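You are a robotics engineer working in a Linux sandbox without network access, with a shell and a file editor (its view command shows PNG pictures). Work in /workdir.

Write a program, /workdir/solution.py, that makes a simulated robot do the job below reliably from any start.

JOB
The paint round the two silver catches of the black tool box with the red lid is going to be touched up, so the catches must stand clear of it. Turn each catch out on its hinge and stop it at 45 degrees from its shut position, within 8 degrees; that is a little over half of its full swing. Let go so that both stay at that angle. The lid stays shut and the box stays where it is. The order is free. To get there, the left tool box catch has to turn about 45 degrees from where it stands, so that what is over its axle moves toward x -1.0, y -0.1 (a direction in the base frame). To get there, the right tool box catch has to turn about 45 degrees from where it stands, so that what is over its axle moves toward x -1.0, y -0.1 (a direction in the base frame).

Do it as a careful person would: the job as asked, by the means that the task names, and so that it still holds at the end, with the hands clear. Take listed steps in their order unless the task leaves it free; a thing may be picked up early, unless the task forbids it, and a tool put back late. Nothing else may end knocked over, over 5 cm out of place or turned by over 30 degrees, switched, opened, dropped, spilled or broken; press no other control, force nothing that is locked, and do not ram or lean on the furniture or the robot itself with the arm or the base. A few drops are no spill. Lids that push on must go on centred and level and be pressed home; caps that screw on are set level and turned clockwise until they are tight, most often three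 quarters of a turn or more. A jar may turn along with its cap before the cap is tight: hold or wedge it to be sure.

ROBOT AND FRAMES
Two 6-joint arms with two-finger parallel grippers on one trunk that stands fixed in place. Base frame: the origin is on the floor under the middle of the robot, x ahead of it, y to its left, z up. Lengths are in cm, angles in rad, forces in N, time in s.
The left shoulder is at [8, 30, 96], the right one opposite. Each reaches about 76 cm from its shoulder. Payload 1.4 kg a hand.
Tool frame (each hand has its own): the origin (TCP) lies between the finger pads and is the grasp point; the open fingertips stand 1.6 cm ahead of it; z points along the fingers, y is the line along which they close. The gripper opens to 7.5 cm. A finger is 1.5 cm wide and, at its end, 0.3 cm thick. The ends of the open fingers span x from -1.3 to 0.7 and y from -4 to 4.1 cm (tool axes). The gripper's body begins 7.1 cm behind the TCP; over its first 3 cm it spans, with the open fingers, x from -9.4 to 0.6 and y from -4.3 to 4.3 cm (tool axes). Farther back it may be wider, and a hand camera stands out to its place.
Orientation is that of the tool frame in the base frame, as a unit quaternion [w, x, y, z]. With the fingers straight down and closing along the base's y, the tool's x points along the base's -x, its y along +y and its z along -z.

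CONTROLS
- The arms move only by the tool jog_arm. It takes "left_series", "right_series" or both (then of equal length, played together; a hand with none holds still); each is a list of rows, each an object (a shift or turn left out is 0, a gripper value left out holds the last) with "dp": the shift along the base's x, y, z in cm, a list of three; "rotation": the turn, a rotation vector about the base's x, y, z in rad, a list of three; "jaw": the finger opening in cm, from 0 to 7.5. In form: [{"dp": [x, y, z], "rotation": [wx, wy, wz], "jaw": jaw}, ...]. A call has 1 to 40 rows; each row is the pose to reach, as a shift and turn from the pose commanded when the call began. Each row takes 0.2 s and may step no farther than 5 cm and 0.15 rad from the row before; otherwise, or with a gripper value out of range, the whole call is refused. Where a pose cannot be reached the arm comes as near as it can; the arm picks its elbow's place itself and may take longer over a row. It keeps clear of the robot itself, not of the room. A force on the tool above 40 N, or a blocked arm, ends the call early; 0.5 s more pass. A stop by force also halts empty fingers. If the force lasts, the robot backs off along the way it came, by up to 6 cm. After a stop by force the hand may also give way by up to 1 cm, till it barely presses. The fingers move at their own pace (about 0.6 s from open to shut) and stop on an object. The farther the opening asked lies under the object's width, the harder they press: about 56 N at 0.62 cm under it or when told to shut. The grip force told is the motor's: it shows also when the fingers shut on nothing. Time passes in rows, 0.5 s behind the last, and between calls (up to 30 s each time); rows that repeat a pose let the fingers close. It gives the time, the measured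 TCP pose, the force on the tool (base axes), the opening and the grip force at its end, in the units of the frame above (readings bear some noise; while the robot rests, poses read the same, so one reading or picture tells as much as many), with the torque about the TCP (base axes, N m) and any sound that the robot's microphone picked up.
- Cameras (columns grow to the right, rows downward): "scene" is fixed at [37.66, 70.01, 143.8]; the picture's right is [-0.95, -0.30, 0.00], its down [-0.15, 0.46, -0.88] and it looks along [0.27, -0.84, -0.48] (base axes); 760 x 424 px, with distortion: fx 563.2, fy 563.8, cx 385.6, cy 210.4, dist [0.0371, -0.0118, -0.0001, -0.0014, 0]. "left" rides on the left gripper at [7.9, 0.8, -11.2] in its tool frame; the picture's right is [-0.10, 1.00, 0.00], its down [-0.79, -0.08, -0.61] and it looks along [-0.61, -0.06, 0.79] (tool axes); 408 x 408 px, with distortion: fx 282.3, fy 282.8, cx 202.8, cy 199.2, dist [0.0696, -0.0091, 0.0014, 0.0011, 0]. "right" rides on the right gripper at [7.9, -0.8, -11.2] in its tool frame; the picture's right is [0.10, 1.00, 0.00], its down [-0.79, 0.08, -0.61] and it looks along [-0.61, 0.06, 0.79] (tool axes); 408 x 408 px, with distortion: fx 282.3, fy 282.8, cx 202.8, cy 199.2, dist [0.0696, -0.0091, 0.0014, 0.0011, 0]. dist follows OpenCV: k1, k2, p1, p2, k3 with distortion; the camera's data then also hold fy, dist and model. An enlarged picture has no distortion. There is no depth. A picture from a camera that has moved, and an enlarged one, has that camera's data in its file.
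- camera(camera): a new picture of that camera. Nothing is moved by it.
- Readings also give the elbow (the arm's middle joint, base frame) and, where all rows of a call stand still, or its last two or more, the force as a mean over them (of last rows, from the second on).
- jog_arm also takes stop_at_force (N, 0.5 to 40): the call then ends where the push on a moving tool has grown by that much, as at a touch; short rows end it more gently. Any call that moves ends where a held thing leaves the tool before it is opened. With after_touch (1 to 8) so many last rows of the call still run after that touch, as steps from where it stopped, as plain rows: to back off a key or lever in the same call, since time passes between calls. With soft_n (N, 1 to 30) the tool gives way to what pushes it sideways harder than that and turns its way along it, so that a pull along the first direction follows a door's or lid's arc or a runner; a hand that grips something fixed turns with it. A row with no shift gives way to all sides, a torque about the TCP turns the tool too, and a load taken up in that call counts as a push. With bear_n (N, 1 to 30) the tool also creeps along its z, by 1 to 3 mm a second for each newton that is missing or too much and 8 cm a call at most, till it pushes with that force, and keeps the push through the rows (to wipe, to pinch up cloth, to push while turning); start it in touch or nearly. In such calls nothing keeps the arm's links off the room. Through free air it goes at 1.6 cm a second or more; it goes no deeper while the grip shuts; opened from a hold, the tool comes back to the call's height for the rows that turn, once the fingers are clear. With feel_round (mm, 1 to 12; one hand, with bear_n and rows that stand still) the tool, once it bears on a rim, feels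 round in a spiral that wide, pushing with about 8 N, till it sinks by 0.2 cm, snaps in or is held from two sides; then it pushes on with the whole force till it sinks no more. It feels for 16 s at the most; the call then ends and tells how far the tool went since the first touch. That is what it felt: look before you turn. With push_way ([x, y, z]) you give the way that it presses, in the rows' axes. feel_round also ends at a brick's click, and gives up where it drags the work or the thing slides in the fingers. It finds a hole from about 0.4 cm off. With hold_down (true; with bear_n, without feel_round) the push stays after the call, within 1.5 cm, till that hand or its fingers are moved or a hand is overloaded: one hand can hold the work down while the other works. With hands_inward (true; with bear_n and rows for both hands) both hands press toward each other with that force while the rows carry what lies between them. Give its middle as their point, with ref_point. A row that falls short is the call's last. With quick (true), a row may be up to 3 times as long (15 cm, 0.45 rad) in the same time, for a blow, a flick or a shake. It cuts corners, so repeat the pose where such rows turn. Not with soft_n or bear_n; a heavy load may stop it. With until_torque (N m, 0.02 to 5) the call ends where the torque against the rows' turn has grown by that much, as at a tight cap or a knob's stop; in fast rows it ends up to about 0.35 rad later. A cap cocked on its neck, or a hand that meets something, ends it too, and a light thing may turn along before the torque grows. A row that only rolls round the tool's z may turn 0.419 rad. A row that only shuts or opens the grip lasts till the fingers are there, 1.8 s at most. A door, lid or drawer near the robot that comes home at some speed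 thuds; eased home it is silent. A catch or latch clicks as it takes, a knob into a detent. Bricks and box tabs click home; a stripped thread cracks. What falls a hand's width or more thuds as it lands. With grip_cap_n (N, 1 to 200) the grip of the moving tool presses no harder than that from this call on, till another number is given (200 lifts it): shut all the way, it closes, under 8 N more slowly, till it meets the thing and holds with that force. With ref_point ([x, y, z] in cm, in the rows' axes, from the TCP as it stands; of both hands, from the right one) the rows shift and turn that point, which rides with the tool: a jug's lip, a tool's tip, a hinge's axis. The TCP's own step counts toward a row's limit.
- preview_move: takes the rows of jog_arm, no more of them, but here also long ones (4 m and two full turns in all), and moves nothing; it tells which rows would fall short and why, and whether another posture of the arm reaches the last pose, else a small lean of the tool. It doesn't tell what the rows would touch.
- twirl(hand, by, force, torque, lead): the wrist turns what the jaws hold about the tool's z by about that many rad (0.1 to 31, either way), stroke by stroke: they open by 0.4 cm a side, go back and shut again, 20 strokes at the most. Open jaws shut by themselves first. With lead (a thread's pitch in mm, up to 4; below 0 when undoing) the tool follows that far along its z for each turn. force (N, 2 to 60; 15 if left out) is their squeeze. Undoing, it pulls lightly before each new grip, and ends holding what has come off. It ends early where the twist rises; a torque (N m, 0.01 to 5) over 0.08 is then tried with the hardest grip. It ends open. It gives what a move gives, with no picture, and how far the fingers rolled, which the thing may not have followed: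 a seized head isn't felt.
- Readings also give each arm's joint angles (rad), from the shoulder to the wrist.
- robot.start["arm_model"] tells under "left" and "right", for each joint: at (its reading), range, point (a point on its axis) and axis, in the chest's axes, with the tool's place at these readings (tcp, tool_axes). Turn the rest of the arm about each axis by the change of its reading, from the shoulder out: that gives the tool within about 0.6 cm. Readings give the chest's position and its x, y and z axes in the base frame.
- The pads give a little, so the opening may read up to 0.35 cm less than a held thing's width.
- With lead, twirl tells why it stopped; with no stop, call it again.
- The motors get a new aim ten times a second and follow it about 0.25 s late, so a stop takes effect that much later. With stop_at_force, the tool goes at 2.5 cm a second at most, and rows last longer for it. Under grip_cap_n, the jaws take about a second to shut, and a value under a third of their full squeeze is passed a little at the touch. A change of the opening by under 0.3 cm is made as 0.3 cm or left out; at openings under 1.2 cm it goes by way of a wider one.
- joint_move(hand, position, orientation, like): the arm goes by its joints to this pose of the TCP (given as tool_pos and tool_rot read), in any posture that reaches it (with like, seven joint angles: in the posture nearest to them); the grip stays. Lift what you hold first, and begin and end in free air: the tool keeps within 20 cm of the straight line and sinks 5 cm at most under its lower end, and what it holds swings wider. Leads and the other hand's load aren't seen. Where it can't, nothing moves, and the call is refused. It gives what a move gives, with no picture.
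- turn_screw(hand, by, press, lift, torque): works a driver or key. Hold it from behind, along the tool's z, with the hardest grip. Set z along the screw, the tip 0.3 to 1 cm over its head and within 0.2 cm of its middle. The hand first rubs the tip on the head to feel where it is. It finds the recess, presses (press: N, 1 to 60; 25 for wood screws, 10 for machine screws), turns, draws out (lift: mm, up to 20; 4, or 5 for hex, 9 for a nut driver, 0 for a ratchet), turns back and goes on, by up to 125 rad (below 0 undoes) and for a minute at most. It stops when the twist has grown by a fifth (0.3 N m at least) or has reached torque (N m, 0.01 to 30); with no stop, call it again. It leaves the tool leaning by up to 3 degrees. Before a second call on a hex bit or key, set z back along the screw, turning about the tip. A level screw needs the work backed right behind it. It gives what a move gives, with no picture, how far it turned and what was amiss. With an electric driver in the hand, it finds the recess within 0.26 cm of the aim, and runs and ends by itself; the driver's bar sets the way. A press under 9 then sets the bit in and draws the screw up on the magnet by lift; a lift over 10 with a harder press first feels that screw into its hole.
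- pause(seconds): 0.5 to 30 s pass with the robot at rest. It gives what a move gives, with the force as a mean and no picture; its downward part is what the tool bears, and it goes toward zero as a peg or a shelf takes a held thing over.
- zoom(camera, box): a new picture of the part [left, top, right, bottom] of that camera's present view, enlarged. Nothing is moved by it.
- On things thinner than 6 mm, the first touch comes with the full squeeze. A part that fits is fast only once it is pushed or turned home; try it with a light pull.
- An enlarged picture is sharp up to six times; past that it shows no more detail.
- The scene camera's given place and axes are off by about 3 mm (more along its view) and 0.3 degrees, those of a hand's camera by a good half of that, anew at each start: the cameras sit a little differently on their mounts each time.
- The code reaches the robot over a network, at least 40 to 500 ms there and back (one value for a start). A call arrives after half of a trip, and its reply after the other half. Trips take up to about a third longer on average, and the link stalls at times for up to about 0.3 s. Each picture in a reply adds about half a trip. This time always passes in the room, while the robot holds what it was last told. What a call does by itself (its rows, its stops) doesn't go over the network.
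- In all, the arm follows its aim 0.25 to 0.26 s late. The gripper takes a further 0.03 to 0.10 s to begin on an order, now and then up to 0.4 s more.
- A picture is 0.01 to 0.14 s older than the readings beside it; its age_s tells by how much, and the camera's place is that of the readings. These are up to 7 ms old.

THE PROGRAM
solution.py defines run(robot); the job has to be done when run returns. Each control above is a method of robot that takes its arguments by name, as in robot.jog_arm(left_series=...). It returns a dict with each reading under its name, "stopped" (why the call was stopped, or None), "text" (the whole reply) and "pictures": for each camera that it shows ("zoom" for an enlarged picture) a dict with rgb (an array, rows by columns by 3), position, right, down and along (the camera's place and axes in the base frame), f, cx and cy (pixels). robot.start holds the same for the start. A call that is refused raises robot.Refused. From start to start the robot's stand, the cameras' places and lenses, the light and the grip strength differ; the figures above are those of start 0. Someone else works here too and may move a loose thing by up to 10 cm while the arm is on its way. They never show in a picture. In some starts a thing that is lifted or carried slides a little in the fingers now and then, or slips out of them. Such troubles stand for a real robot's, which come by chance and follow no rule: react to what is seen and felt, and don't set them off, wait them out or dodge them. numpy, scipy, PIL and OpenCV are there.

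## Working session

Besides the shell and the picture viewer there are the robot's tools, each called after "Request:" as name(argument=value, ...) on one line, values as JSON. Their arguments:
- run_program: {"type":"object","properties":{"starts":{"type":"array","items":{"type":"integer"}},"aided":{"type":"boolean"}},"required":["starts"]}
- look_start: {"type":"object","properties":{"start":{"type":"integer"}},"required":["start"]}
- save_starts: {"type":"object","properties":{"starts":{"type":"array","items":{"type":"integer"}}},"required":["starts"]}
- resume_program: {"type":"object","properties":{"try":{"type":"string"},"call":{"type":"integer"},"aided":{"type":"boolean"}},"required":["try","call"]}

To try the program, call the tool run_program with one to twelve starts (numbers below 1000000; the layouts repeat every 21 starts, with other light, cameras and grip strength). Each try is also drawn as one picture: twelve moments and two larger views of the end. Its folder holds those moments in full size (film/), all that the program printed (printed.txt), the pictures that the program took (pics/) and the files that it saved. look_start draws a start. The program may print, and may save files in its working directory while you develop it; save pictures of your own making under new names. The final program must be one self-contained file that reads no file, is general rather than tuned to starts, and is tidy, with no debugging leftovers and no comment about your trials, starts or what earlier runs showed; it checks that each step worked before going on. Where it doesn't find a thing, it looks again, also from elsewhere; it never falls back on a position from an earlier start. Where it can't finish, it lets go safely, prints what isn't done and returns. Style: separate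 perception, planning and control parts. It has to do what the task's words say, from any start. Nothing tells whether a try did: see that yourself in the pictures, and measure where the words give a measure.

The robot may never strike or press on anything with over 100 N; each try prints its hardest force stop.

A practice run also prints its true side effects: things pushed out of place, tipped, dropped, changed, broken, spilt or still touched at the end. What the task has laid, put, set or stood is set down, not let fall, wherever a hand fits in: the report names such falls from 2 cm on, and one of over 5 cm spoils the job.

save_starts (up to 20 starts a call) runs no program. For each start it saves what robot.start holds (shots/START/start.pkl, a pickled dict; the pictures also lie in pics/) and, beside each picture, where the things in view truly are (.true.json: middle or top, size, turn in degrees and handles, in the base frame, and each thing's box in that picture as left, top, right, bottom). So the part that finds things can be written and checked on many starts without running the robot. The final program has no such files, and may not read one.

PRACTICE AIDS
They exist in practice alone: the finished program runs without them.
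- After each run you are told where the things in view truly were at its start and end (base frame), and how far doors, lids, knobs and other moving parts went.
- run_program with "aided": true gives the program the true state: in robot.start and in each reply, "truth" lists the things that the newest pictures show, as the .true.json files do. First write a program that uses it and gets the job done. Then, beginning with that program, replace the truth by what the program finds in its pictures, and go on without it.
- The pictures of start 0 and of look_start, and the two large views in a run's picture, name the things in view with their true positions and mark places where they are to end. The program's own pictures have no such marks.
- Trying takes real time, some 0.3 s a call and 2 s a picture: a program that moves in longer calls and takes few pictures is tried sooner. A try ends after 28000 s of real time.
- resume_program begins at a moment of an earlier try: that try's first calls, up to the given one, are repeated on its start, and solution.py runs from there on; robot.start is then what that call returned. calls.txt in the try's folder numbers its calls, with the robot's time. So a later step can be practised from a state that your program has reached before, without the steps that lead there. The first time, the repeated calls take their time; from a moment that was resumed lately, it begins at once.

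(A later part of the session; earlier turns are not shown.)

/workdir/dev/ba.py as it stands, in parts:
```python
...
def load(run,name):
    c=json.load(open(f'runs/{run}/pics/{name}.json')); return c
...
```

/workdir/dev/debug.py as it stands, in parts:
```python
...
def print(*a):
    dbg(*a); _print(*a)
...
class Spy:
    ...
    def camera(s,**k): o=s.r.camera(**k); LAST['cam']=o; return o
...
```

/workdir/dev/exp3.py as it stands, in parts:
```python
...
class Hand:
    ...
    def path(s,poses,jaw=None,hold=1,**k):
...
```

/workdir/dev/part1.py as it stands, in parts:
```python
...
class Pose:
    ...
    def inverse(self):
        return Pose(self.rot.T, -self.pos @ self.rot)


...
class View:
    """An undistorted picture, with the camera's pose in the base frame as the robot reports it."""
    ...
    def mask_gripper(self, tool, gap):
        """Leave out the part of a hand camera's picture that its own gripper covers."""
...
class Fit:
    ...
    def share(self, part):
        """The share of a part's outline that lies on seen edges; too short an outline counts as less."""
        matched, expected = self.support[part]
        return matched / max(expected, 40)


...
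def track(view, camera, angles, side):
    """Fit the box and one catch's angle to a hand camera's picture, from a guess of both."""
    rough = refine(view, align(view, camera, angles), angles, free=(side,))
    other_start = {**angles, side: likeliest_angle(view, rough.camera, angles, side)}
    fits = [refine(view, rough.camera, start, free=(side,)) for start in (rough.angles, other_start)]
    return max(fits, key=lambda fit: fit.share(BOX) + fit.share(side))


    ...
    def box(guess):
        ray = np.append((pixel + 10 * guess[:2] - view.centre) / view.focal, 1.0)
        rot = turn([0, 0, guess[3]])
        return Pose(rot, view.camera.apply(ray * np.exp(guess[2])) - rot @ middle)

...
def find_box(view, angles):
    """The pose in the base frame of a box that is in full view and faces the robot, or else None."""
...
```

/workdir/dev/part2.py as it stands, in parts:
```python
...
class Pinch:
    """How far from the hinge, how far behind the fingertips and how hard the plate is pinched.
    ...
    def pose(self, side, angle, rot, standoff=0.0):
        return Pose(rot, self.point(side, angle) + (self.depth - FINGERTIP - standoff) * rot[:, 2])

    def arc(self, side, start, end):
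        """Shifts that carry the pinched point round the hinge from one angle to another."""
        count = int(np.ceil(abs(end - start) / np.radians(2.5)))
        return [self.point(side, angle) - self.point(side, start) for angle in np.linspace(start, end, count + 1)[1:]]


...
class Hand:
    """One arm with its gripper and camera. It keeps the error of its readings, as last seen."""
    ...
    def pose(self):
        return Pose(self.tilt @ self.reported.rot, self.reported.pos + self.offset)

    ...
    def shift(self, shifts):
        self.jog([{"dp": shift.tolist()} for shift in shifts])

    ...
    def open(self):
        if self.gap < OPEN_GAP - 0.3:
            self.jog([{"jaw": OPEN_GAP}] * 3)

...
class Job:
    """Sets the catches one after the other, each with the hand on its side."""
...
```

```bash
cd /workdir && cat dev/debug.py && echo ------- && cat dev/inj_moved.py && echo ------- && cat dev/inj_blind.py && ls runs | tail -12
```

```text
# ---- development only ----
import pickle
np.set_printoptions(suppress=True,precision=2)
LOG=[]; LAST={}
_print=print
def dbg(*a):
    with open('debug.txt','a') as f: _print(*a,file=f)
def print(*a):
    dbg(*a); _print(*a)
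_run=run; _track=track; _look=Job.look; _jog=Hand.jog; _choose=Job.choose_attitude
def track(view,camera,angles,side):
    f=_track(view,camera,angles,side); LAST['fit']=f
    o=LAST['cam']; tr={t['name'].split()[0]:t['now'] for t in o.get('truth',[]) if 'catch' in t['name']}
    LAST['tr']=(tr.get(side),[t['pivot'][:2] for t in o.get('truth',[]) if 'catch' in t['name']])
    LOG.append(dict(tag='',side=side,pic=o['pictures'][side],r=LAST[side],truth=tr,angles=dict(angles),guess=(camera.rot,camera.pos),fit=(f.camera.rot,f.camera.pos)))
    return f
def look(s,h):
    try: return _look(s,h)
    finally:
        f=LAST['fit']; dbg('   LOOK',h.side,(s.box.inverse()@h.pose).pos,'off',h.offset,np.degrees(turn_vector(h.tilt)),'ang %.1f'%np.degrees(f.angles[h.side]),'TRUE',*LAST['tr'],'%.2f %.2f'%(f.share(BOX),f.share(h.side)),'spare %.2f'%h.spare_reach)
Job.look=look
def choose(s,h,p):
    r=_choose(s,h,p); dbg('attitude',r[:,2]); return r
Job.choose_attitude=choose
_survey=Job.survey
def survey(s):
    _survey(s); dbg('SURVEY',s.box.pos,'yaw %.1f'%np.degrees(turn_vector(s.box.rot)[2]))
Job.survey=survey
class Spy:
    def __init__(s,r): s.r=r; s.start=r.start; s.Refused=r.Refused
    def camera(s,**k): o=s.r.camera(**k); LAST['cam']=o; return o
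    def preview_move(s,**k): return s.r.preview_move(**k)
    def jog_arm(s,**k):
        o=s.r.jog_arm(**k); h='left' if 'left_series' in k else 'right'
        LAST[h]={a:b for a,b in o.items() if a!='pictures'}
        dbg('jog',h,np.array(k[h+'_series'][-1].get('dp',[])),o[h+'_tool_pos'],'F',o[h+'_contact_force'],'gap',o[h+'_finger_gap'],o[h+'_finger_force'],'q4',o[h+'_joint angles'][3],o['stopped'] or '')
        return o
def run(robot):
    try: _run(Spy(robot))
    finally: pickle.dump(LOG,open('log.pkl','wb'))
-------

# the box is believed to be somewhere else after the first survey for each catch
_sv=Job.survey; _set=Job.set_catch; PENDING=[]
RNG=np.random.default_rng()
def sv(s):
    _sv(s)
    if PENDING:
        PENDING.pop(); a=RNG.uniform(0,2*np.pi); r=RNG.uniform(4,10); d=np.array([np.cos(a)*r*0.6,np.sin(a)*r,0])
        s.box=Pose(turn([0,0,RNG.uniform(-.15,.15)])@s.box.rot,s.box.pos+d); print('INJECTED',d,'yaw %.1f'%np.degrees(turn_vector(s.box.rot)[2]))
def st(s,side):
    PENDING.append(1); return _set(s,side)
Job.survey=sv; Job.set_catch=st
-------

_cam=Spy.camera
def cam(s,**k):
    o=_cam(s,**k)
    if k['camera']=='scene': o['pictures']['scene']['rgb']=np.full_like(np.asarray(o['pictures']['scene']['rgb']),120)
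    return o
Spy.camera=cam
013_start2
013_start4
014_start0
014_start2
014_start4
014_start9
015_start0
015_start1
015_start2
015_start3
015_start5
015_start6
```

```bash
cd /workdir && cat > dev/inj_miss.py <<'EOF'

# first pinch of the left hand misses (hand drawn back); first pull of the right hand overshoots
_shut=Hand.shut; _dr=Job.draw_round; DONE=set()
def shut(s,force):
    if s.side=='left' and 'miss' not in DONE:
        DONE.add('miss'); d=np.random.default_rng().uniform(0.6,1.5); print('INJECTED miss %.2f'%d)
        s.shift([np.array([-d,0,0])]*2)
    _shut(s,force)
Hand.shut=shut
def dr(s,hand,pinch,rot):
    _dr(s,hand,pinch,rot)
    if hand.side=='right' and 'over' not in DONE:
        DONE.add('over'); a=s.angles['right']; e=np.radians(np.random.default_rng().uniform(12,30)); print('INJECTED overshoot %.1f'%np.degrees(e))
        hand.shift([s.box.rot@x for x in pinch.arc('right',a,a+e)])
Job.draw_round=dr
EOF
cat dev/part1.py dev/part2.py dev/debug.py dev/inj_miss.py > solution.py
```

```text
(no output)
```

Request:
run_program(starts=[0,1,2,3,4,5], aided=true)

```text
start 0: the program ran to its end; ended at 203 s after 114 calls; force stops 0; side effects: none; picture: runs/016_start0/film.png
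truly, at the start (base frame, cm): left tool box catch middle [75.9, 18.2, 92.2], turned to 0.0 degrees (shut 0.0, open 80.0); right tool box catch middle [77.4, -3.8, 92.2], turned to 0.0 degrees (shut 0.0, open 80.0)
truly, at the end (base frame, cm): left tool box catch middle [74.0, 18.0, 91.0], turned to 44.5 degrees (shut 0.0, open 80.0); right tool box catch middle [75.7, -4.0, 91.0], turned to 45.1 degrees (shut 0.0, open 80.0)
truly, parts that move: left tool box catch turns from 0 (shut) to 80 (open) degrees: 0 at the start, 0 to 44.5 on the way, 44.5 at the end; right tool box catch turns from 0 (shut) to 80 (open) degrees: 0 at the start, 0 to 60.7 on the way, 45.1 at the end; tool box lid turns from 0 (shut) to 105 (open) degrees: -0 at the start, -0 to -0 on the way, -0 at the end
INJECTED miss 0.94
left catch: the plate is not between the fingers
INJECTED overshoot 19.1
Done: the left catch stands at 43.9 degrees.
Done: the right catch stands at 44.8 degrees.

start 1: the program ran to its end; ended at 193 s after 119 calls; force stops 0; side effects: none; picture: runs/016_start1/film.png
truly, at the start (base frame, cm): left tool box catch middle [75.9, 13.2, 92.2], turned to 0.0 degrees (shut 0.0, open 80.0); right tool box catch middle [77.4, -8.8, 92.2], turned to 0.0 degrees (shut 0.0, open 80.0)
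truly, at the end (base frame, cm): left tool box catch middle [73.8, 13.2, 91.1], turned to 43.1 degrees (shut 0.0, open 80.0); right tool box catch middle [75.5, -8.8, 91.0], turned to 43.5 degrees (shut 0.0, open 80.0)
truly, parts that move: left tool box catch turns from 0 (shut) to 80 (open) degrees: 0 at the start, 0 to 43.1 on the way, 43.1 at the end; right tool box catch turns from 0 (shut) to 80 (open) degrees: 0 at the start, 0 to 65.3 on the way, 43.5 at the end; tool box lid turns from 0 (shut) to 105 (open) degrees: -0 at the start, -0 to -0 on the way, -0 at the end
INJECTED miss 1.05
left catch: the plate is not between the fingers
INJECTED overshoot 18.5
Done: the left catch stands at 42.3 degrees.
Done: the right catch stands at 43.5 degrees.

start 2: the program ran to its end; ended at 195 s after 115 calls; force stops 0; side effects: none; picture: runs/016_start2/film.png
truly, at the start (base frame, cm): left tool box catch middle [70.9, 13.2, 92.2], turned to 0.0 degrees (shut 0.0, open 80.0); right tool box catch middle [72.4, -8.8, 92.2], turned to 0.0 degrees (shut 0.0, open 80.0)
truly, at the end (base frame, cm): left tool box catch middle [69.1, 13.2, 90.9], turned to 47.2 degrees (shut 0.0, open 80.0); right tool box catch middle [70.8, -8.7, 90.8], turned to 48.3 degrees (shut 0.0, open 80.0)
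truly, parts that move: left tool box catch turns from 0 (shut) to 80 (open) degrees: 0 at the start, 0 to 47.2 on the way, 47.2 at the end; right tool box catch turns from 0 (shut) to 80 (open) degrees: 0 at the start, 0 to 63.1 on the way, 48.3 at the end; tool box lid turns from 0 (shut) to 105 (open) degrees: -0 at the start, -0 to -0 on the way, -0 at the end
INJECTED miss 0.91
left catch: the plate is not between the fingers
INJECTED overshoot 22.4
right catch: the box began to slide
Done: the left catch stands at 46.6 degrees.
Done: the right catch stands at 48.2 degrees.

start 3: the program ran to its end; ended at 231 s after 121 calls; force stops 0; side effects: none; picture: runs/016_start3/film.png
truly, at the start (base frame, cm): left tool box catch middle [75.9, 18.2, 92.2], turned to 0.0 degrees (shut 0.0, open 80.0); right tool box catch middle [77.4, -3.8, 92.2], turned to 0.0 degrees (shut 0.0, open 80.0)
truly, at the end (base frame, cm): left tool box catch middle [74.1, 18.3, 91.0], turned to 44.7 degrees (shut 0.0, open 80.0); right tool box catch middle [75.7, -3.7, 91.0], turned to 45.4 degrees (shut 0.0, open 80.0)
truly, parts that move: left tool box catch turns from 0 (shut) to 80 (open) degrees: 0 at the start, 0 to 44.7 on the way, 44.7 at the end; right tool box catch turns from 0 (shut) to 80 (open) degrees: 0 at the start, 0 to 60.7 on the way, 45.4 at the end; tool box lid turns from 0 (shut) to 105 (open) degrees: -0 at the start, -0 to -0 on the way, -0 at the end
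INJECTED miss 1.07
left catch: the plate is not between the fingers
INJECTED overshoot 17.8
Done: the left catch stands at 44.6 degrees.
Done: the right catch stands at 45.5 degrees.

start 4: the program ran to its end; ended at 210 s after 119 calls; force stops 0; side effects: none; picture: runs/016_start4/film.png
truly, at the start (base frame, cm): left tool box catch middle [75.9, 13.2, 92.2], turned to 0.0 degrees (shut 0.0, open 80.0); right tool box catch middle [77.4, -8.8, 92.2], turned to 0.0 degrees (shut 0.0, open 80.0)
truly, at the end (base frame, cm): left tool box catch middle [74.2, 13.1, 91.1], turned to 42.6 degrees (shut 0.0, open 80.0); right tool box catch middle [75.9, -8.9, 91.0], turned to 44.0 degrees (shut 0.0, open 80.0)
truly, parts that move: left tool box catch turns from 0 (shut) to 80 (open) degrees: 0 at the start, 0 to 42.6 on the way, 42.6 at the end; right tool box catch turns from 0 (shut) to 80 (open) degrees: 0 at the start, 0 to 66.5 on the way, 44 at the end; tool box lid turns from 0 (shut) to 105 (open) degrees: -0 at the start, -0 to -0 on the way, -0 at the end
INJECTED miss 0.69
left catch: the plate is not between the fingers
INJECTED overshoot 27.6
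Done: the left catch stands at 41.7 degrees.
Done: the right catch stands at 43.6 degrees.

start 5: the program ran to its end; ended at 214 s after 117 calls; force stops 0; side effects: none; picture: runs/016_start5/film.png
truly, at the start (base frame, cm): left tool box catch middle [70.9, 13.2, 92.2], turned to 0.0 degrees (shut 0.0, open 80.0); right tool box catch middle [72.4, -8.8, 92.2], turned to 0.0 degrees (shut 0.0, open 80.0)
truly, at the end (base frame, cm): left tool box catch middle [69.1, 13.1, 91.0], turned to 43.5 degrees (shut 0.0, open 80.0); right tool box catch middle [70.7, -8.9, 90.9], turned to 46.6 degrees (shut 0.0, open 80.0)
truly, parts that move: left tool box catch turns from 0 (shut) to 80 (open) degrees: 0 at the start, 0 to 43.5 on the way, 43.5 at the end; right tool box catch turns from 0 (shut) to 80 (open) degrees: 0 at the start, 0 to 60.3 on the way, 46.6 at the end; tool box lid turns from 0 (shut) to 105 (open) degrees: -0 at the start, -0 to -0 on the way, -0 at the end
INJECTED miss 1.20
left catch: the plate is not between the fingers
INJECTED overshoot 20.0
right catch: the box began to slide
Done: the left catch stands at 42.6 degrees.
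Done: the right catch stands at 46.0 degrees.
```

```bash
cd /workdir && cat dev/part1.py dev/part2.py > solution.py && cp solution.py dev/final_candidate.py && python -m py_compile solution.py && (python -m pyflakes solution.py 2>/dev/null; true) && echo "debug/truth/file hits:" && (grep -nE "truth|pickle|INJECT|dbg|open\(['\"]|development" solution.py || echo none) && md5sum solution.py && wc -l solution.py
```

```text
debug/truth/file hits:
none
73b1cb3ea7b5426910c9b505d9f0c64f  solution.py
736 solution.py
```

Request:
run_program(starts=[105,106,107,108,109,110,111,112,113,114,115,116], aided=false)

```text
start 105: the program ran to its end; ended at 122 s after 70 calls; force stops 0; side effects: none; picture: runs/017_start105/film.png
truly, at the start (base frame, cm): left tool box catch middle [75.9, 18.2, 92.2], turned to 0.0 degrees (shut 0.0, open 80.0); right tool box catch middle [77.4, -3.8, 92.2], turned to 0.0 degrees (shut 0.0, open 80.0)
truly, at the end (base frame, cm): left tool box catch middle [73.8, 18.0, 91.0], turned to 44.6 degrees (shut 0.0, open 80.0); right tool box catch middle [75.3, -3.9, 91.0], turned to 45.4 degrees (shut 0.0, open 80.0)
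truly, parts that move: left tool box catch turns from 0 (shut) to 80 (open) degrees: 0 at the start, 0 to 44.6 on the way, 44.6 at the end; right tool box catch turns from 0 (shut) to 80 (open) degrees: 0 at the start, 0 to 45.4 on the way, 45.4 at the end; tool box lid turns from 0 (shut) to 105 (open) degrees: -0 at the start, -0 to -0 on the way, -0 at the end
Done: the left catch stands at 44.1 degrees.
Done: the right catch stands at 46.0 degrees.

start 106: the program ran to its end; ended at 109 s after 71 calls; force stops 0; side effects: none; picture: runs/017_start106/film.png
truly, at the start (base frame, cm): left tool box catch middle [75.9, 13.2, 92.2], turned to 0.0 degrees (shut 0.0, open 80.0); right tool box catch middle [77.4, -8.8, 92.2], turned to 0.0 degrees (shut 0.0, open 80.0)
truly, at the end (base frame, cm): left tool box catch middle [73.8, 13.1, 91.0], turned to 44.1 degrees (shut 0.0, open 80.0); right tool box catch middle [75.3, -8.9, 91.0], turned to 44.3 degrees (shut 0.0, open 80.0)
truly, parts that move: left tool box catch turns from 0 (shut) to 80 (open) degrees: 0 at the start, 0 to 44.1 on the way, 44.1 at the end; right tool box catch turns from 0 (shut) to 80 (open) degrees: 0 at the start, 0 to 44.3 on the way, 44.3 at the end; tool box lid turns from 0 (shut) to 105 (open) degrees: -0 at the start, -0 to -0 on the way, -0 at the end
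Done: the left catch stands at 43.7 degrees.
Done: the right catch stands at 44.4 degrees.

start 107: the program ran to its end; ended at 124 s after 71 calls; force stops 0; side effects: none; picture: runs/017_start107/film.png
truly, at the start (base frame, cm): left tool box catch middle [70.9, 13.2, 92.2], turned to 0.0 degrees (shut 0.0, open 80.0); right tool box catch middle [72.4, -8.8, 92.2], turned to 0.0 degrees (shut 0.0, open 80.0)
truly, at the end (base frame, cm): left tool box catch middle [68.8, 13.0, 91.0], turned to 44.1 degrees (shut 0.0, open 80.0); right tool box catch middle [70.4, -8.9, 91.0], turned to 43.4 degrees (shut 0.0, open 80.0)
truly, parts that move: left tool box catch turns from 0 (shut) to 80 (open) degrees: 0 at the start, 0 to 44.1 on the way, 44.1 at the end; right tool box catch turns from 0 (shut) to 80 (open) degrees: 0 at the start, 0 to 43.4 on the way, 43.4 at the end; tool box lid turns from 0 (shut) to 105 (open) degrees: -0 at the start, -0 to -0 on the way, -0 at the end
Done: the left catch stands at 44.3 degrees.
Done: the right catch stands at 43.5 degrees.

start 108: the program ran to its end; ended at 109 s after 73 calls; force stops 0; side effects: none; picture: runs/017_start108/film.png
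truly, at the start (base frame, cm): left tool box catch middle [75.9, 18.2, 92.2], turned to 0.0 degrees (shut 0.0, open 80.0); right tool box catch middle [77.4, -3.8, 92.2], turned to 0.0 degrees (shut 0.0, open 80.0)
truly, at the end (base frame, cm): left tool box catch middle [73.8, 18.0, 91.0], turned to 44.5 degrees (shut 0.0, open 80.0); right tool box catch middle [75.4, -3.9, 91.0], turned to 45.1 degrees (shut 0.0, open 80.0)
truly, parts that move: left tool box catch turns from 0 (shut) to 80 (open) degrees: 0 at the start, 0 to 44.5 on the way, 44.5 at the end; right tool box catch turns from 0 (shut) to 80 (open) degrees: 0 at the start, 0 to 45.1 on the way, 45.1 at the end; tool box lid turns from 0 (shut) to 105 (open) degrees: -0 at the start, -0 to -0 on the way, -0 at the end
Done: the left catch stands at 44.3 degrees.
Done: the right catch stands at 45.9 degrees.

start 109: the program ran to its end; ended at 109 s after 69 calls; force stops 0; side effects: none; picture: runs/017_start109/film.png
truly, at the start (base frame, cm): left tool box catch middle [75.9, 13.2, 92.2], turned to 0.0 degrees (shut 0.0, open 80.0); right tool box catch middle [77.4, -8.8, 92.2], turned to 0.0 degrees (shut 0.0, open 80.0)
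truly, at the end (base frame, cm): left tool box catch middle [73.9, 13.1, 91.0], turned to 44.1 degrees (shut 0.0, open 80.0); right tool box catch middle [75.3, -8.9, 91.0], turned to 44.6 degrees (shut 0.0, open 80.0)
truly, parts that move: left tool box catch turns from 0 (shut) to 80 (open) degrees: 0 at the start, 0 to 44.1 on the way, 44.1 at the end; right tool box catch turns from 0 (shut) to 80 (open) degrees: 0 at the start, 0 to 44.6 on the way, 44.6 at the end; tool box lid turns from 0 (shut) to 105 (open) degrees: -0 at the start, -0 to -0 on the way, -0 at the end
Done: the left catch stands at 43.9 degrees.
Done: the right catch stands at 45.4 degrees.

start 110: the program ran to its end; ended at 117 s after 71 calls; force stops 0; side effects: none; picture: runs/017_start110/film.png
truly, at the start (base frame, cm): left tool box catch middle [70.9, 13.2, 92.2], turned to 0.0 degrees (shut 0.0, open 80.0); right tool box catch middle [72.4, -8.8, 92.2], turned to 0.0 degrees (shut 0.0, open 80.0)
truly, at the end (base frame, cm): left tool box catch middle [68.8, 13.0, 91.0], turned to 44.4 degrees (shut 0.0, open 80.0); right tool box catch middle [70.4, -9.0, 91.0], turned to 43.4 degrees (shut 0.0, open 80.0)
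truly, parts that move: left tool box catch turns from 0 (shut) to 80 (open) degrees: 0 at the start, 0 to 44.4 on the way, 44.4 at the end; right tool box catch turns from 0 (shut) to 80 (open) degrees: 0 at the start, 0 to 43.4 on the way, 43.4 at the end; tool box lid turns from 0 (shut) to 105 (open) degrees: -0 at the start, -0 to -0 on the way, -0 at the end
Done: the left catch stands at 44.3 degrees.
Done: the right catch stands at 44.0 degrees.

start 111: the program ran to its end; ended at 159 s after 94 calls; force stops 0; side effects: none; picture: runs/017_start111/film.png
truly, at the start (base frame, cm): left tool box catch middle [75.9, 18.2, 92.2], turned to 0.0 degrees (shut 0.0, open 80.0); right tool box catch middle [77.4, -3.8, 92.2], turned to 0.0 degrees (shut 0.0, open 80.0)
truly, at the end (base frame, cm): left tool box catch middle [73.8, 18.0, 91.0], turned to 44.4 degrees (shut 0.0, open 80.0); right tool box catch middle [75.4, -4.0, 91.0], turned to 44.8 degrees (shut 0.0, open 80.0)
truly, parts that move: left tool box catch turns from 0 (shut) to 80 (open) degrees: 0 at the start, 0 to 44.4 on the way, 44.4 at the end; right tool box catch turns from 0 (shut) to 80 (open) degrees: 0 at the start, 0 to 44.8 on the way, 44.8 at the end; tool box lid turns from 0 (shut) to 105 (open) degrees: -0 at the start, -0 to -0 on the way, -0 at the end
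right catch: the fingers did not get beside the plate
Done: the left catch stands at 44.0 degrees.
Done: the right catch stands at 45.4 degrees.

start 112: the program ran to its end; ended at 114 s after 71 calls; force stops 0; side effects: none; picture: runs/017_start112/film.png
truly, at the start (base frame, cm): left tool box catch middle [75.9, 13.2, 92.2], turned to 0.0 degrees (shut 0.0, open 80.0); right tool box catch middle [77.4, -8.8, 92.2], turned to 0.0 degrees (shut 0.0, open 80.0)
truly, at the end (base frame, cm): left tool box catch middle [73.9, 13.1, 91.1], turned to 43.0 degrees (shut 0.0, open 80.0); right tool box catch middle [75.4, -8.9, 91.0], turned to 44.1 degrees (shut 0.0, open 80.0)
truly, parts that move: left tool box catch turns from 0 (shut) to 80 (open) degrees: 0 at the start, 0 to 43 on the way, 43 at the end; right tool box catch turns from 0 (shut) to 80 (open) degrees: 0 at the start, 0 to 44.1 on the way, 44.1 at the end; tool box lid turns from 0 (shut) to 105 (open) degrees: -0 at the start, -0 to -0 on the way, -0 at the end
Done: the left catch stands at 42.9 degrees.
Done: the right catch stands at 44.1 degrees.

start 113: the program ran to its end; ended at 114 s after 71 calls; force stops 0; side effects: none; picture: runs/017_start113/film.png
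truly, at the start (base frame, cm): left tool box catch middle [70.9, 13.2, 92.2], turned to 0.0 degrees (shut 0.0, open 80.0); right tool box catch middle [72.4, -8.8, 92.2], turned to 0.0 degrees (shut 0.0, open 80.0)
truly, at the end (base frame, cm): left tool box catch middle [68.8, 13.0, 91.0], turned to 45.0 degrees (shut 0.0, open 80.0); right tool box catch middle [70.3, -9.0, 91.0], turned to 45.3 degrees (shut 0.0, open 80.0)
truly, parts that move: left tool box catch turns from 0 (shut) to 80 (open) degrees: 0 at the start, 0 to 45 on the way, 45 at the end; right tool box catch turns from 0 (shut) to 80 (open) degrees: 0 at the start, 0 to 45.3 on the way, 45.3 at the end; tool box lid turns from 0 (shut) to 105 (open) degrees: -0 at the start, -0 to -0 on the way, -0 at the end
Done: the left catch stands at 44.9 degrees.
Done: the right catch stands at 45.6 degrees.

start 114: the program ran to its end; ended at 123 s after 71 calls; force stops 0; side effects: none; picture: runs/017_start114/film.png
truly, at the start (base frame, cm): left tool box catch middle [75.9, 18.2, 92.2], turned to 0.0 degrees (shut 0.0, open 80.0); right tool box catch middle [77.4, -3.8, 92.2], turned to 0.0 degrees (shut 0.0, open 80.0)
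truly, at the end (base frame, cm): left tool box catch middle [73.8, 18.1, 91.1], turned to 43.4 degrees (shut 0.0, open 80.0); right tool box catch middle [75.4, -3.9, 91.0], turned to 43.9 degrees (shut 0.0, open 80.0)
truly, parts that move: left tool box catch turns from 0 (shut) to 80 (open) degrees: 0 at the start, 0 to 43.4 on the way, 43.4 at the end; right tool box catch turns from 0 (shut) to 80 (open) degrees: 0 at the start, 0 to 43.9 on the way, 43.9 at the end; tool box lid turns from 0 (shut) to 105 (open) degrees: -0 at the start, -0 to -0 on the way, -0 at the end
Done: the left catch stands at 43.6 degrees.
Done: the right catch stands at 44.6 degrees.

start 115: the program ran to its end; ended at 123 s after 71 calls; force stops 0; side effects: none; picture: runs/017_start115/film.png
truly, at the start (base frame, cm): left tool box catch middle [75.9, 13.2, 92.2], turned to 0.0 degrees (shut 0.0, open 80.0); right tool box catch middle [77.4, -8.8, 92.2], turned to 0.0 degrees (shut 0.0, open 80.0)
truly, at the end (base frame, cm): left tool box catch middle [73.9, 13.0, 91.0], turned to 43.5 degrees (shut 0.0, open 80.0); right tool box catch middle [75.4, -8.9, 91.0], turned to 43.5 degrees (shut 0.0, open 80.0)
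truly, parts that move: left tool box catch turns from 0 (shut) to 80 (open) degrees: 0 at the start, 0 to 43.5 on the way, 43.5 at the end; right tool box catch turns from 0 (shut) to 80 (open) degrees: 0 at the start, 0 to 43.5 on the way, 43.5 at the end; tool box lid turns from 0 (shut) to 105 (open) degrees: -0 at the start, -0 to -0 on the way, -0 at the end
Done: the left catch stands at 43.1 degrees.
Done: the right catch stands at 44.0 degrees.

start 116: the program ran to its end; ended at 130 s after 69 calls; force stops 0; side effects: none; picture: runs/017_start116/film.png
truly, at the start (base frame, cm): left tool box catch middle [70.9, 13.2, 92.2], turned to 0.0 degrees (shut 0.0, open 80.0); right tool box catch middle [72.4, -8.8, 92.2], turned to 0.0 degrees (shut 0.0, open 80.0)
truly, at the end (base frame, cm): left tool box catch middle [68.8, 13.0, 91.0], turned to 43.9 degrees (shut 0.0, open 80.0); right tool box catch middle [70.4, -8.9, 91.0], turned to 44.2 degrees (shut 0.0, open 80.0)
truly, parts that move: left tool box catch turns from 0 (shut) to 80 (open) degrees: 0 at the start, 0 to 43.9 on the way, 43.9 at the end; right tool box catch turns from 0 (shut) to 80 (open) degrees: 0 at the start, 0 to 44.2 on the way, 44.2 at the end; tool box lid turns from 0 (shut) to 105 (open) degrees: -0 at the start, -0 to -0 on the way, -0 at the end
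Done: the left catch stands at 44.0 degrees.
Done: the right catch stands at 44.4 degrees.
```

View /workdir/runs/017_start111/film.png

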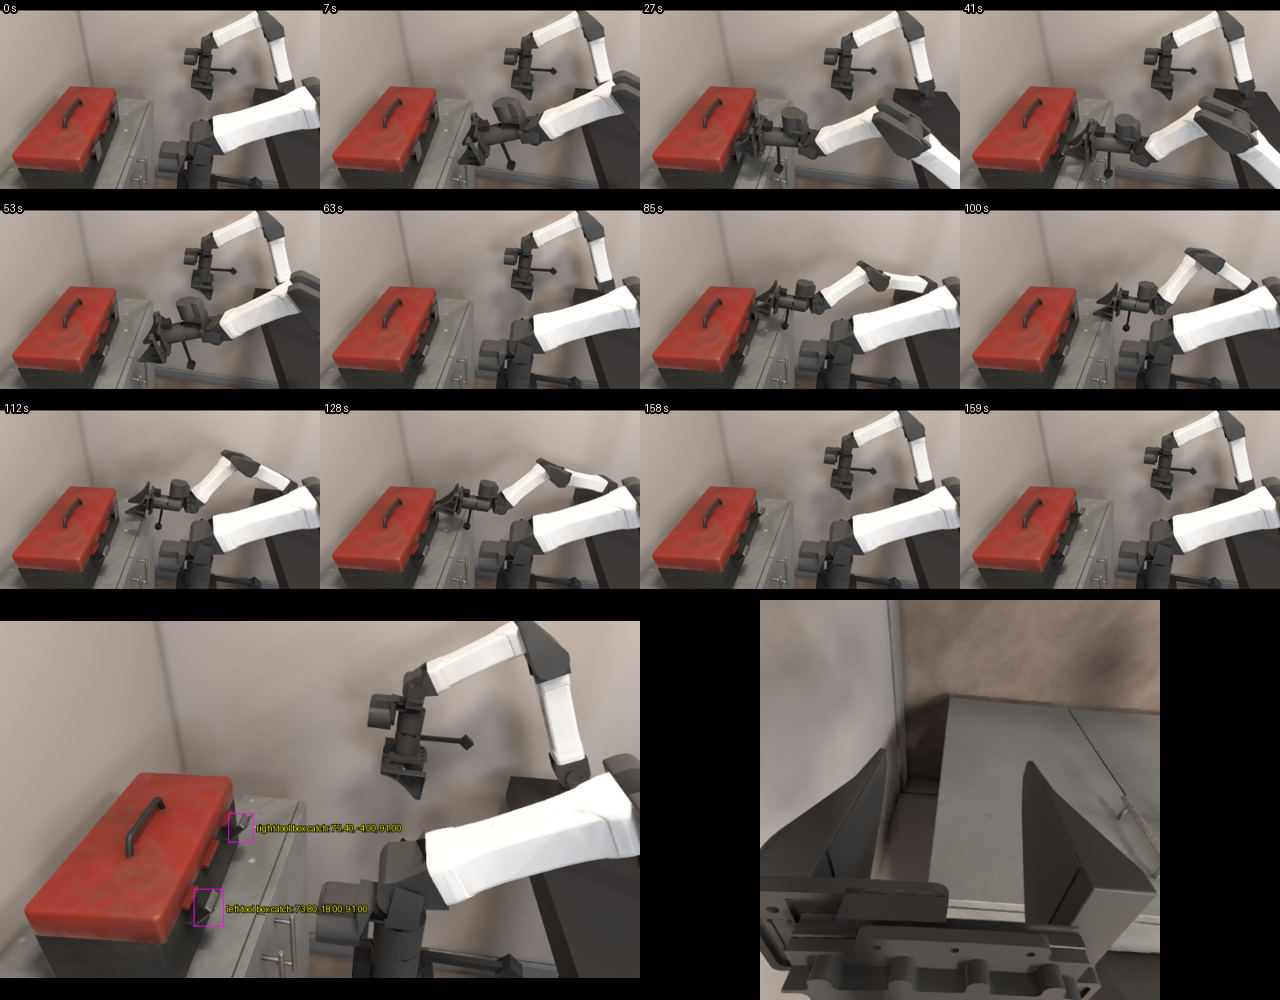

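View /workdir/runs/017_start107/film.png

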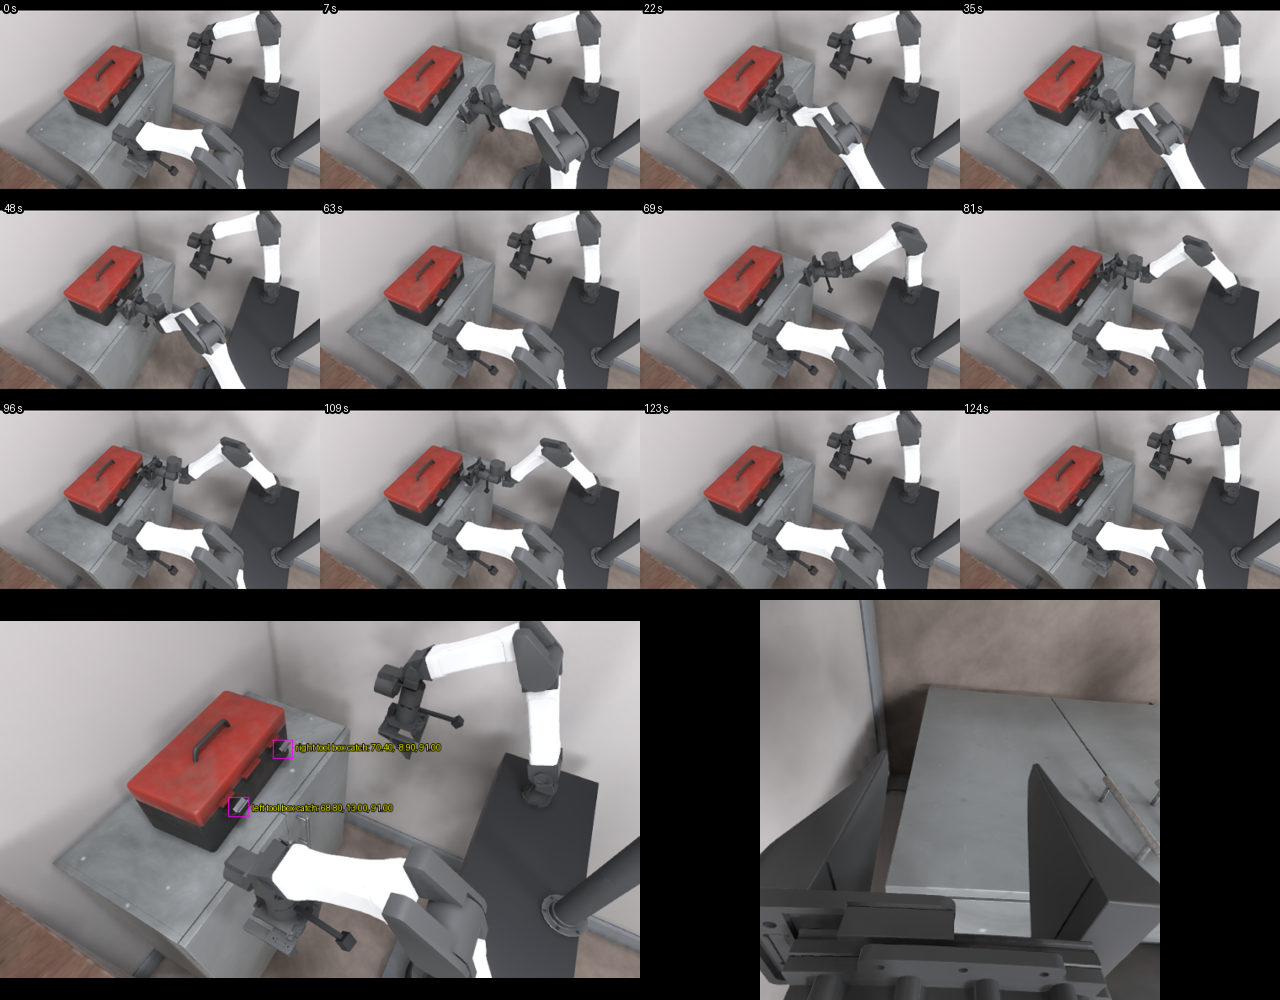

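```bash
cd /workdir && ls runs/017_start111 && ls runs/017_start111/pics | head -100 | tr '\n' ' ' && cut -c1-220 runs/017_start111/calls.txt | sed -n 34,96p
```

```text
calls.txt
film
film.png
pics
printed.txt
solution.py
000_left.json 000_left.png 000_right.json 000_right.png 000_scene.json 000_scene.png 001_scene.json 001_scene.png 004_left.json 004_left.png 008_left.json 008_left.png 012_left.json 012_left.png 014_left.json 014_left.png 017_left.json 017_left.png 020_left.json 020_left.png 022_left.json 022_left.png 025_left.json 025_left.png 027_left.json 027_left.png 030_left.json 030_left.png 032_left.json 032_left.png 039_left.json 039_left.png 042_left.json 042_left.png 045_scene.json 045_scene.png 048_right.json 048_right.png 052_right.json 052_right.png 057_right.json 057_right.png 059_right.json 059_right.png 062_right.json 062_right.png 064_right.json 064_right.png 067_right.json 067_right.png 069_right.json 069_right.png 074_right.json 074_right.png 078_right.json 078_right.png 084_right.json 084_right.png 086_right.json 086_right.png 089_right.json 089_right.png 091_right.json 091_right.png 094_right.json 094_right.png 096_right.json 096_right.png 098_right.json 098_right.png 101_right.json 101_right.png 103_right.json 103_right.png 109_right.json 109_right.png 112_right.json 112_right.png 115_scene.json 115_scene.png 34 56.6 s camera
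35 62.5 s jog_arm
36 62.8 s camera
37 63.5 s preview_move
38 67.5 s jog_arm
39 67.7 s camera
40 69.3 s preview_move
41 70.9 s jog_arm
42 71.2 s camera
43 72.7 s preview_move
44 73.0 s preview_move
45 76.1 s jog_arm
46 76.4 s camera
47 80.7 s jog_arm
48 81.0 s camera
49 85.1 s jog_arm
50 85.3 s camera
51 88.1 s jog_arm
52 88.3 s camera
53 91.0 s jog_arm
54 91.3 s camera
55 94.0 s jog_arm
56 94.3 s camera
57 100.0 s jog_arm
58 100.2 s preview_move
59 102.4 s jog_arm
60 102.7 s camera
61 104.2 s preview_move
62 105.8 s jog_arm
63 106.1 s camera
64 107.6 s preview_move
65 107.8 s preview_move
66 108.1 s preview_move
67 111.7 s jog_arm
68 112.0 s camera
69 115.9 s jog_arm
70 116.2 s camera
71 120.0 s jog_arm
72 120.3 s camera
73 125.0 s jog_arm
74 125.3 s camera
75 128.2 s jog_arm
76 128.5 s camera
77 131.5 s jog_arm
78 131.7 s camera
79 134.7 s jog_arm
80 134.9 s camera
81 138.0 s jog_arm
82 138.3 s camera
83 140.5 s jog_arm
84 140.7 s camera
85 143.6 s jog_arm
86 146.6 s jog_arm
87 146.8 s preview_move
88 149.0 s jog_arm
89 149.3 s camera
90 150.7 s preview_move
91 152.3 s jog_arm
92 152.6 s camera
93 158.2 s jog_arm
94 158.6 s camera
```

```bash
cd /workdir && cat > dev/t_111.py <<'EOF'
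import sys,json,glob,numpy as np
sys.path.insert(0,'/workdir')
from PIL import Image
import importlib.util
spec=importlib.util.spec_from_file_location('sol','dev/final_candidate.py'); S=importlib.util.module_from_spec(spec); sys.modules['sol']=S; spec.loader.exec_module(S)
np.set_printoptions(suppress=True,precision=2)
d='runs/017_start111/pics/'
def pic(n):
    j=json.load(open(d+n+'.json')); j['rgb']=np.array(Image.open(d+n+'.png').convert('RGB')); return j
print(json.load(open(d+'062_right.json')))
v0=S.View(pic('000_right'))
home=S.Pose(S.Rotation.from_quat([-0.003,1,-0.003,-0.001]).as_matrix(),np.array([39.67,-30.02,88.38]))
mount=home.inverse()@v0.camera
ang={'left':np.radians(44),'right':0.0}
box=S.find_box(S.View(pic('045_scene')),ang); print(box.pos)
for n in ['052','057','059','062','064','067','069','078','084','086','089','091']:
    v=S.View(pic(n+'_right')); rep=v.camera@mount.inverse(); v.mask_gripper(rep,7.5)
    f=S.track(v,box.inverse()@v.camera,ang,'right'); t=f.camera@mount.inverse()
    print(n,'reported',rep.pos,'err',t.pos-S.Pinch().pose('right',0.0,t.rot).pos,'z axis',t.rot[:,2],'%.2f %.2f'%(f.share('box'),f.share('right')))
EOF
python dev/t_111.py
```

```text
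{'position': [67.55, -5.91, 84.87], 'right': [-0.0691, 0.9904, -0.1194], 'down': [-0.7266, 0.0321, 0.6864], 'along': [0.6836, 0.1341, 0.7174], 'f': 282.3, 'cx': 202.8, 'cy': 199.2, 'fy': 282.8, 'dist': [0.0696, -0.0091, 0.0014, 0.0011, 0], 'model': 'radial', 'age_s': 0.043}
[77.27  7.75 89.75]
052 reported [68.72 -4.29 92.53] err [-8.47  0.45 -1.76] z axis [ 0.99 -0.02 -0.11] 0.95 0.97
057 reported [71.97 -4.61 93.23] err [-5.34 -0.15 -0.78] z axis [ 0.99 -0.02  0.14] 0.99 0.96
059 reported [75.19 -4.49 93.8 ] err [-2.14 -0.22 -0.19] z axis [ 0.99 -0.01  0.16] 1.00 0.92
062 reported [77.55 -4.33 94.33] err [ 0.24 -0.26  0.3 ] z axis [ 0.99 -0.01  0.16] 0.96 0.89
064 reported [77.53 -4.34 94.3 ] err [ 0.25 -0.28  0.27] z axis [ 0.99 -0.01  0.16] 1.00 0.89
067 reported [77.45 -4.37 93.77] err [ 0.16 -0.33 -0.3 ] z axis [ 0.99 -0.01  0.15] 0.96 0.91
069 reported [77.43 -4.31 93.72] err [ 0.16 -0.33 -0.36] z axis [ 0.99 -0.01  0.15] 0.96 0.85
078 reported [68.27 -4.15 93.88] err [-8.93  0.65 -0.5 ] z axis [ 0.99 -0.   -0.11] 0.93 0.99
084 reported [72.2  -4.96 93.56] err [-5.12 -0.45 -0.41] z axis [0.99 0.04 0.15] 0.95 0.95
086 reported [75.3  -4.64 94.15] err [-2.05 -0.36  0.17] z axis [0.99 0.04 0.16] 1.00 0.89
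089 reported [77.42 -4.27 94.05] err [ 0.11 -0.14  0.03] z axis [0.99 0.05 0.16] 0.99 0.88
091 reported [77.55 -4.24 93.99] err [ 0.21 -0.12 -0.02] z axis [0.99 0.06 0.15] 0.90 0.78
```

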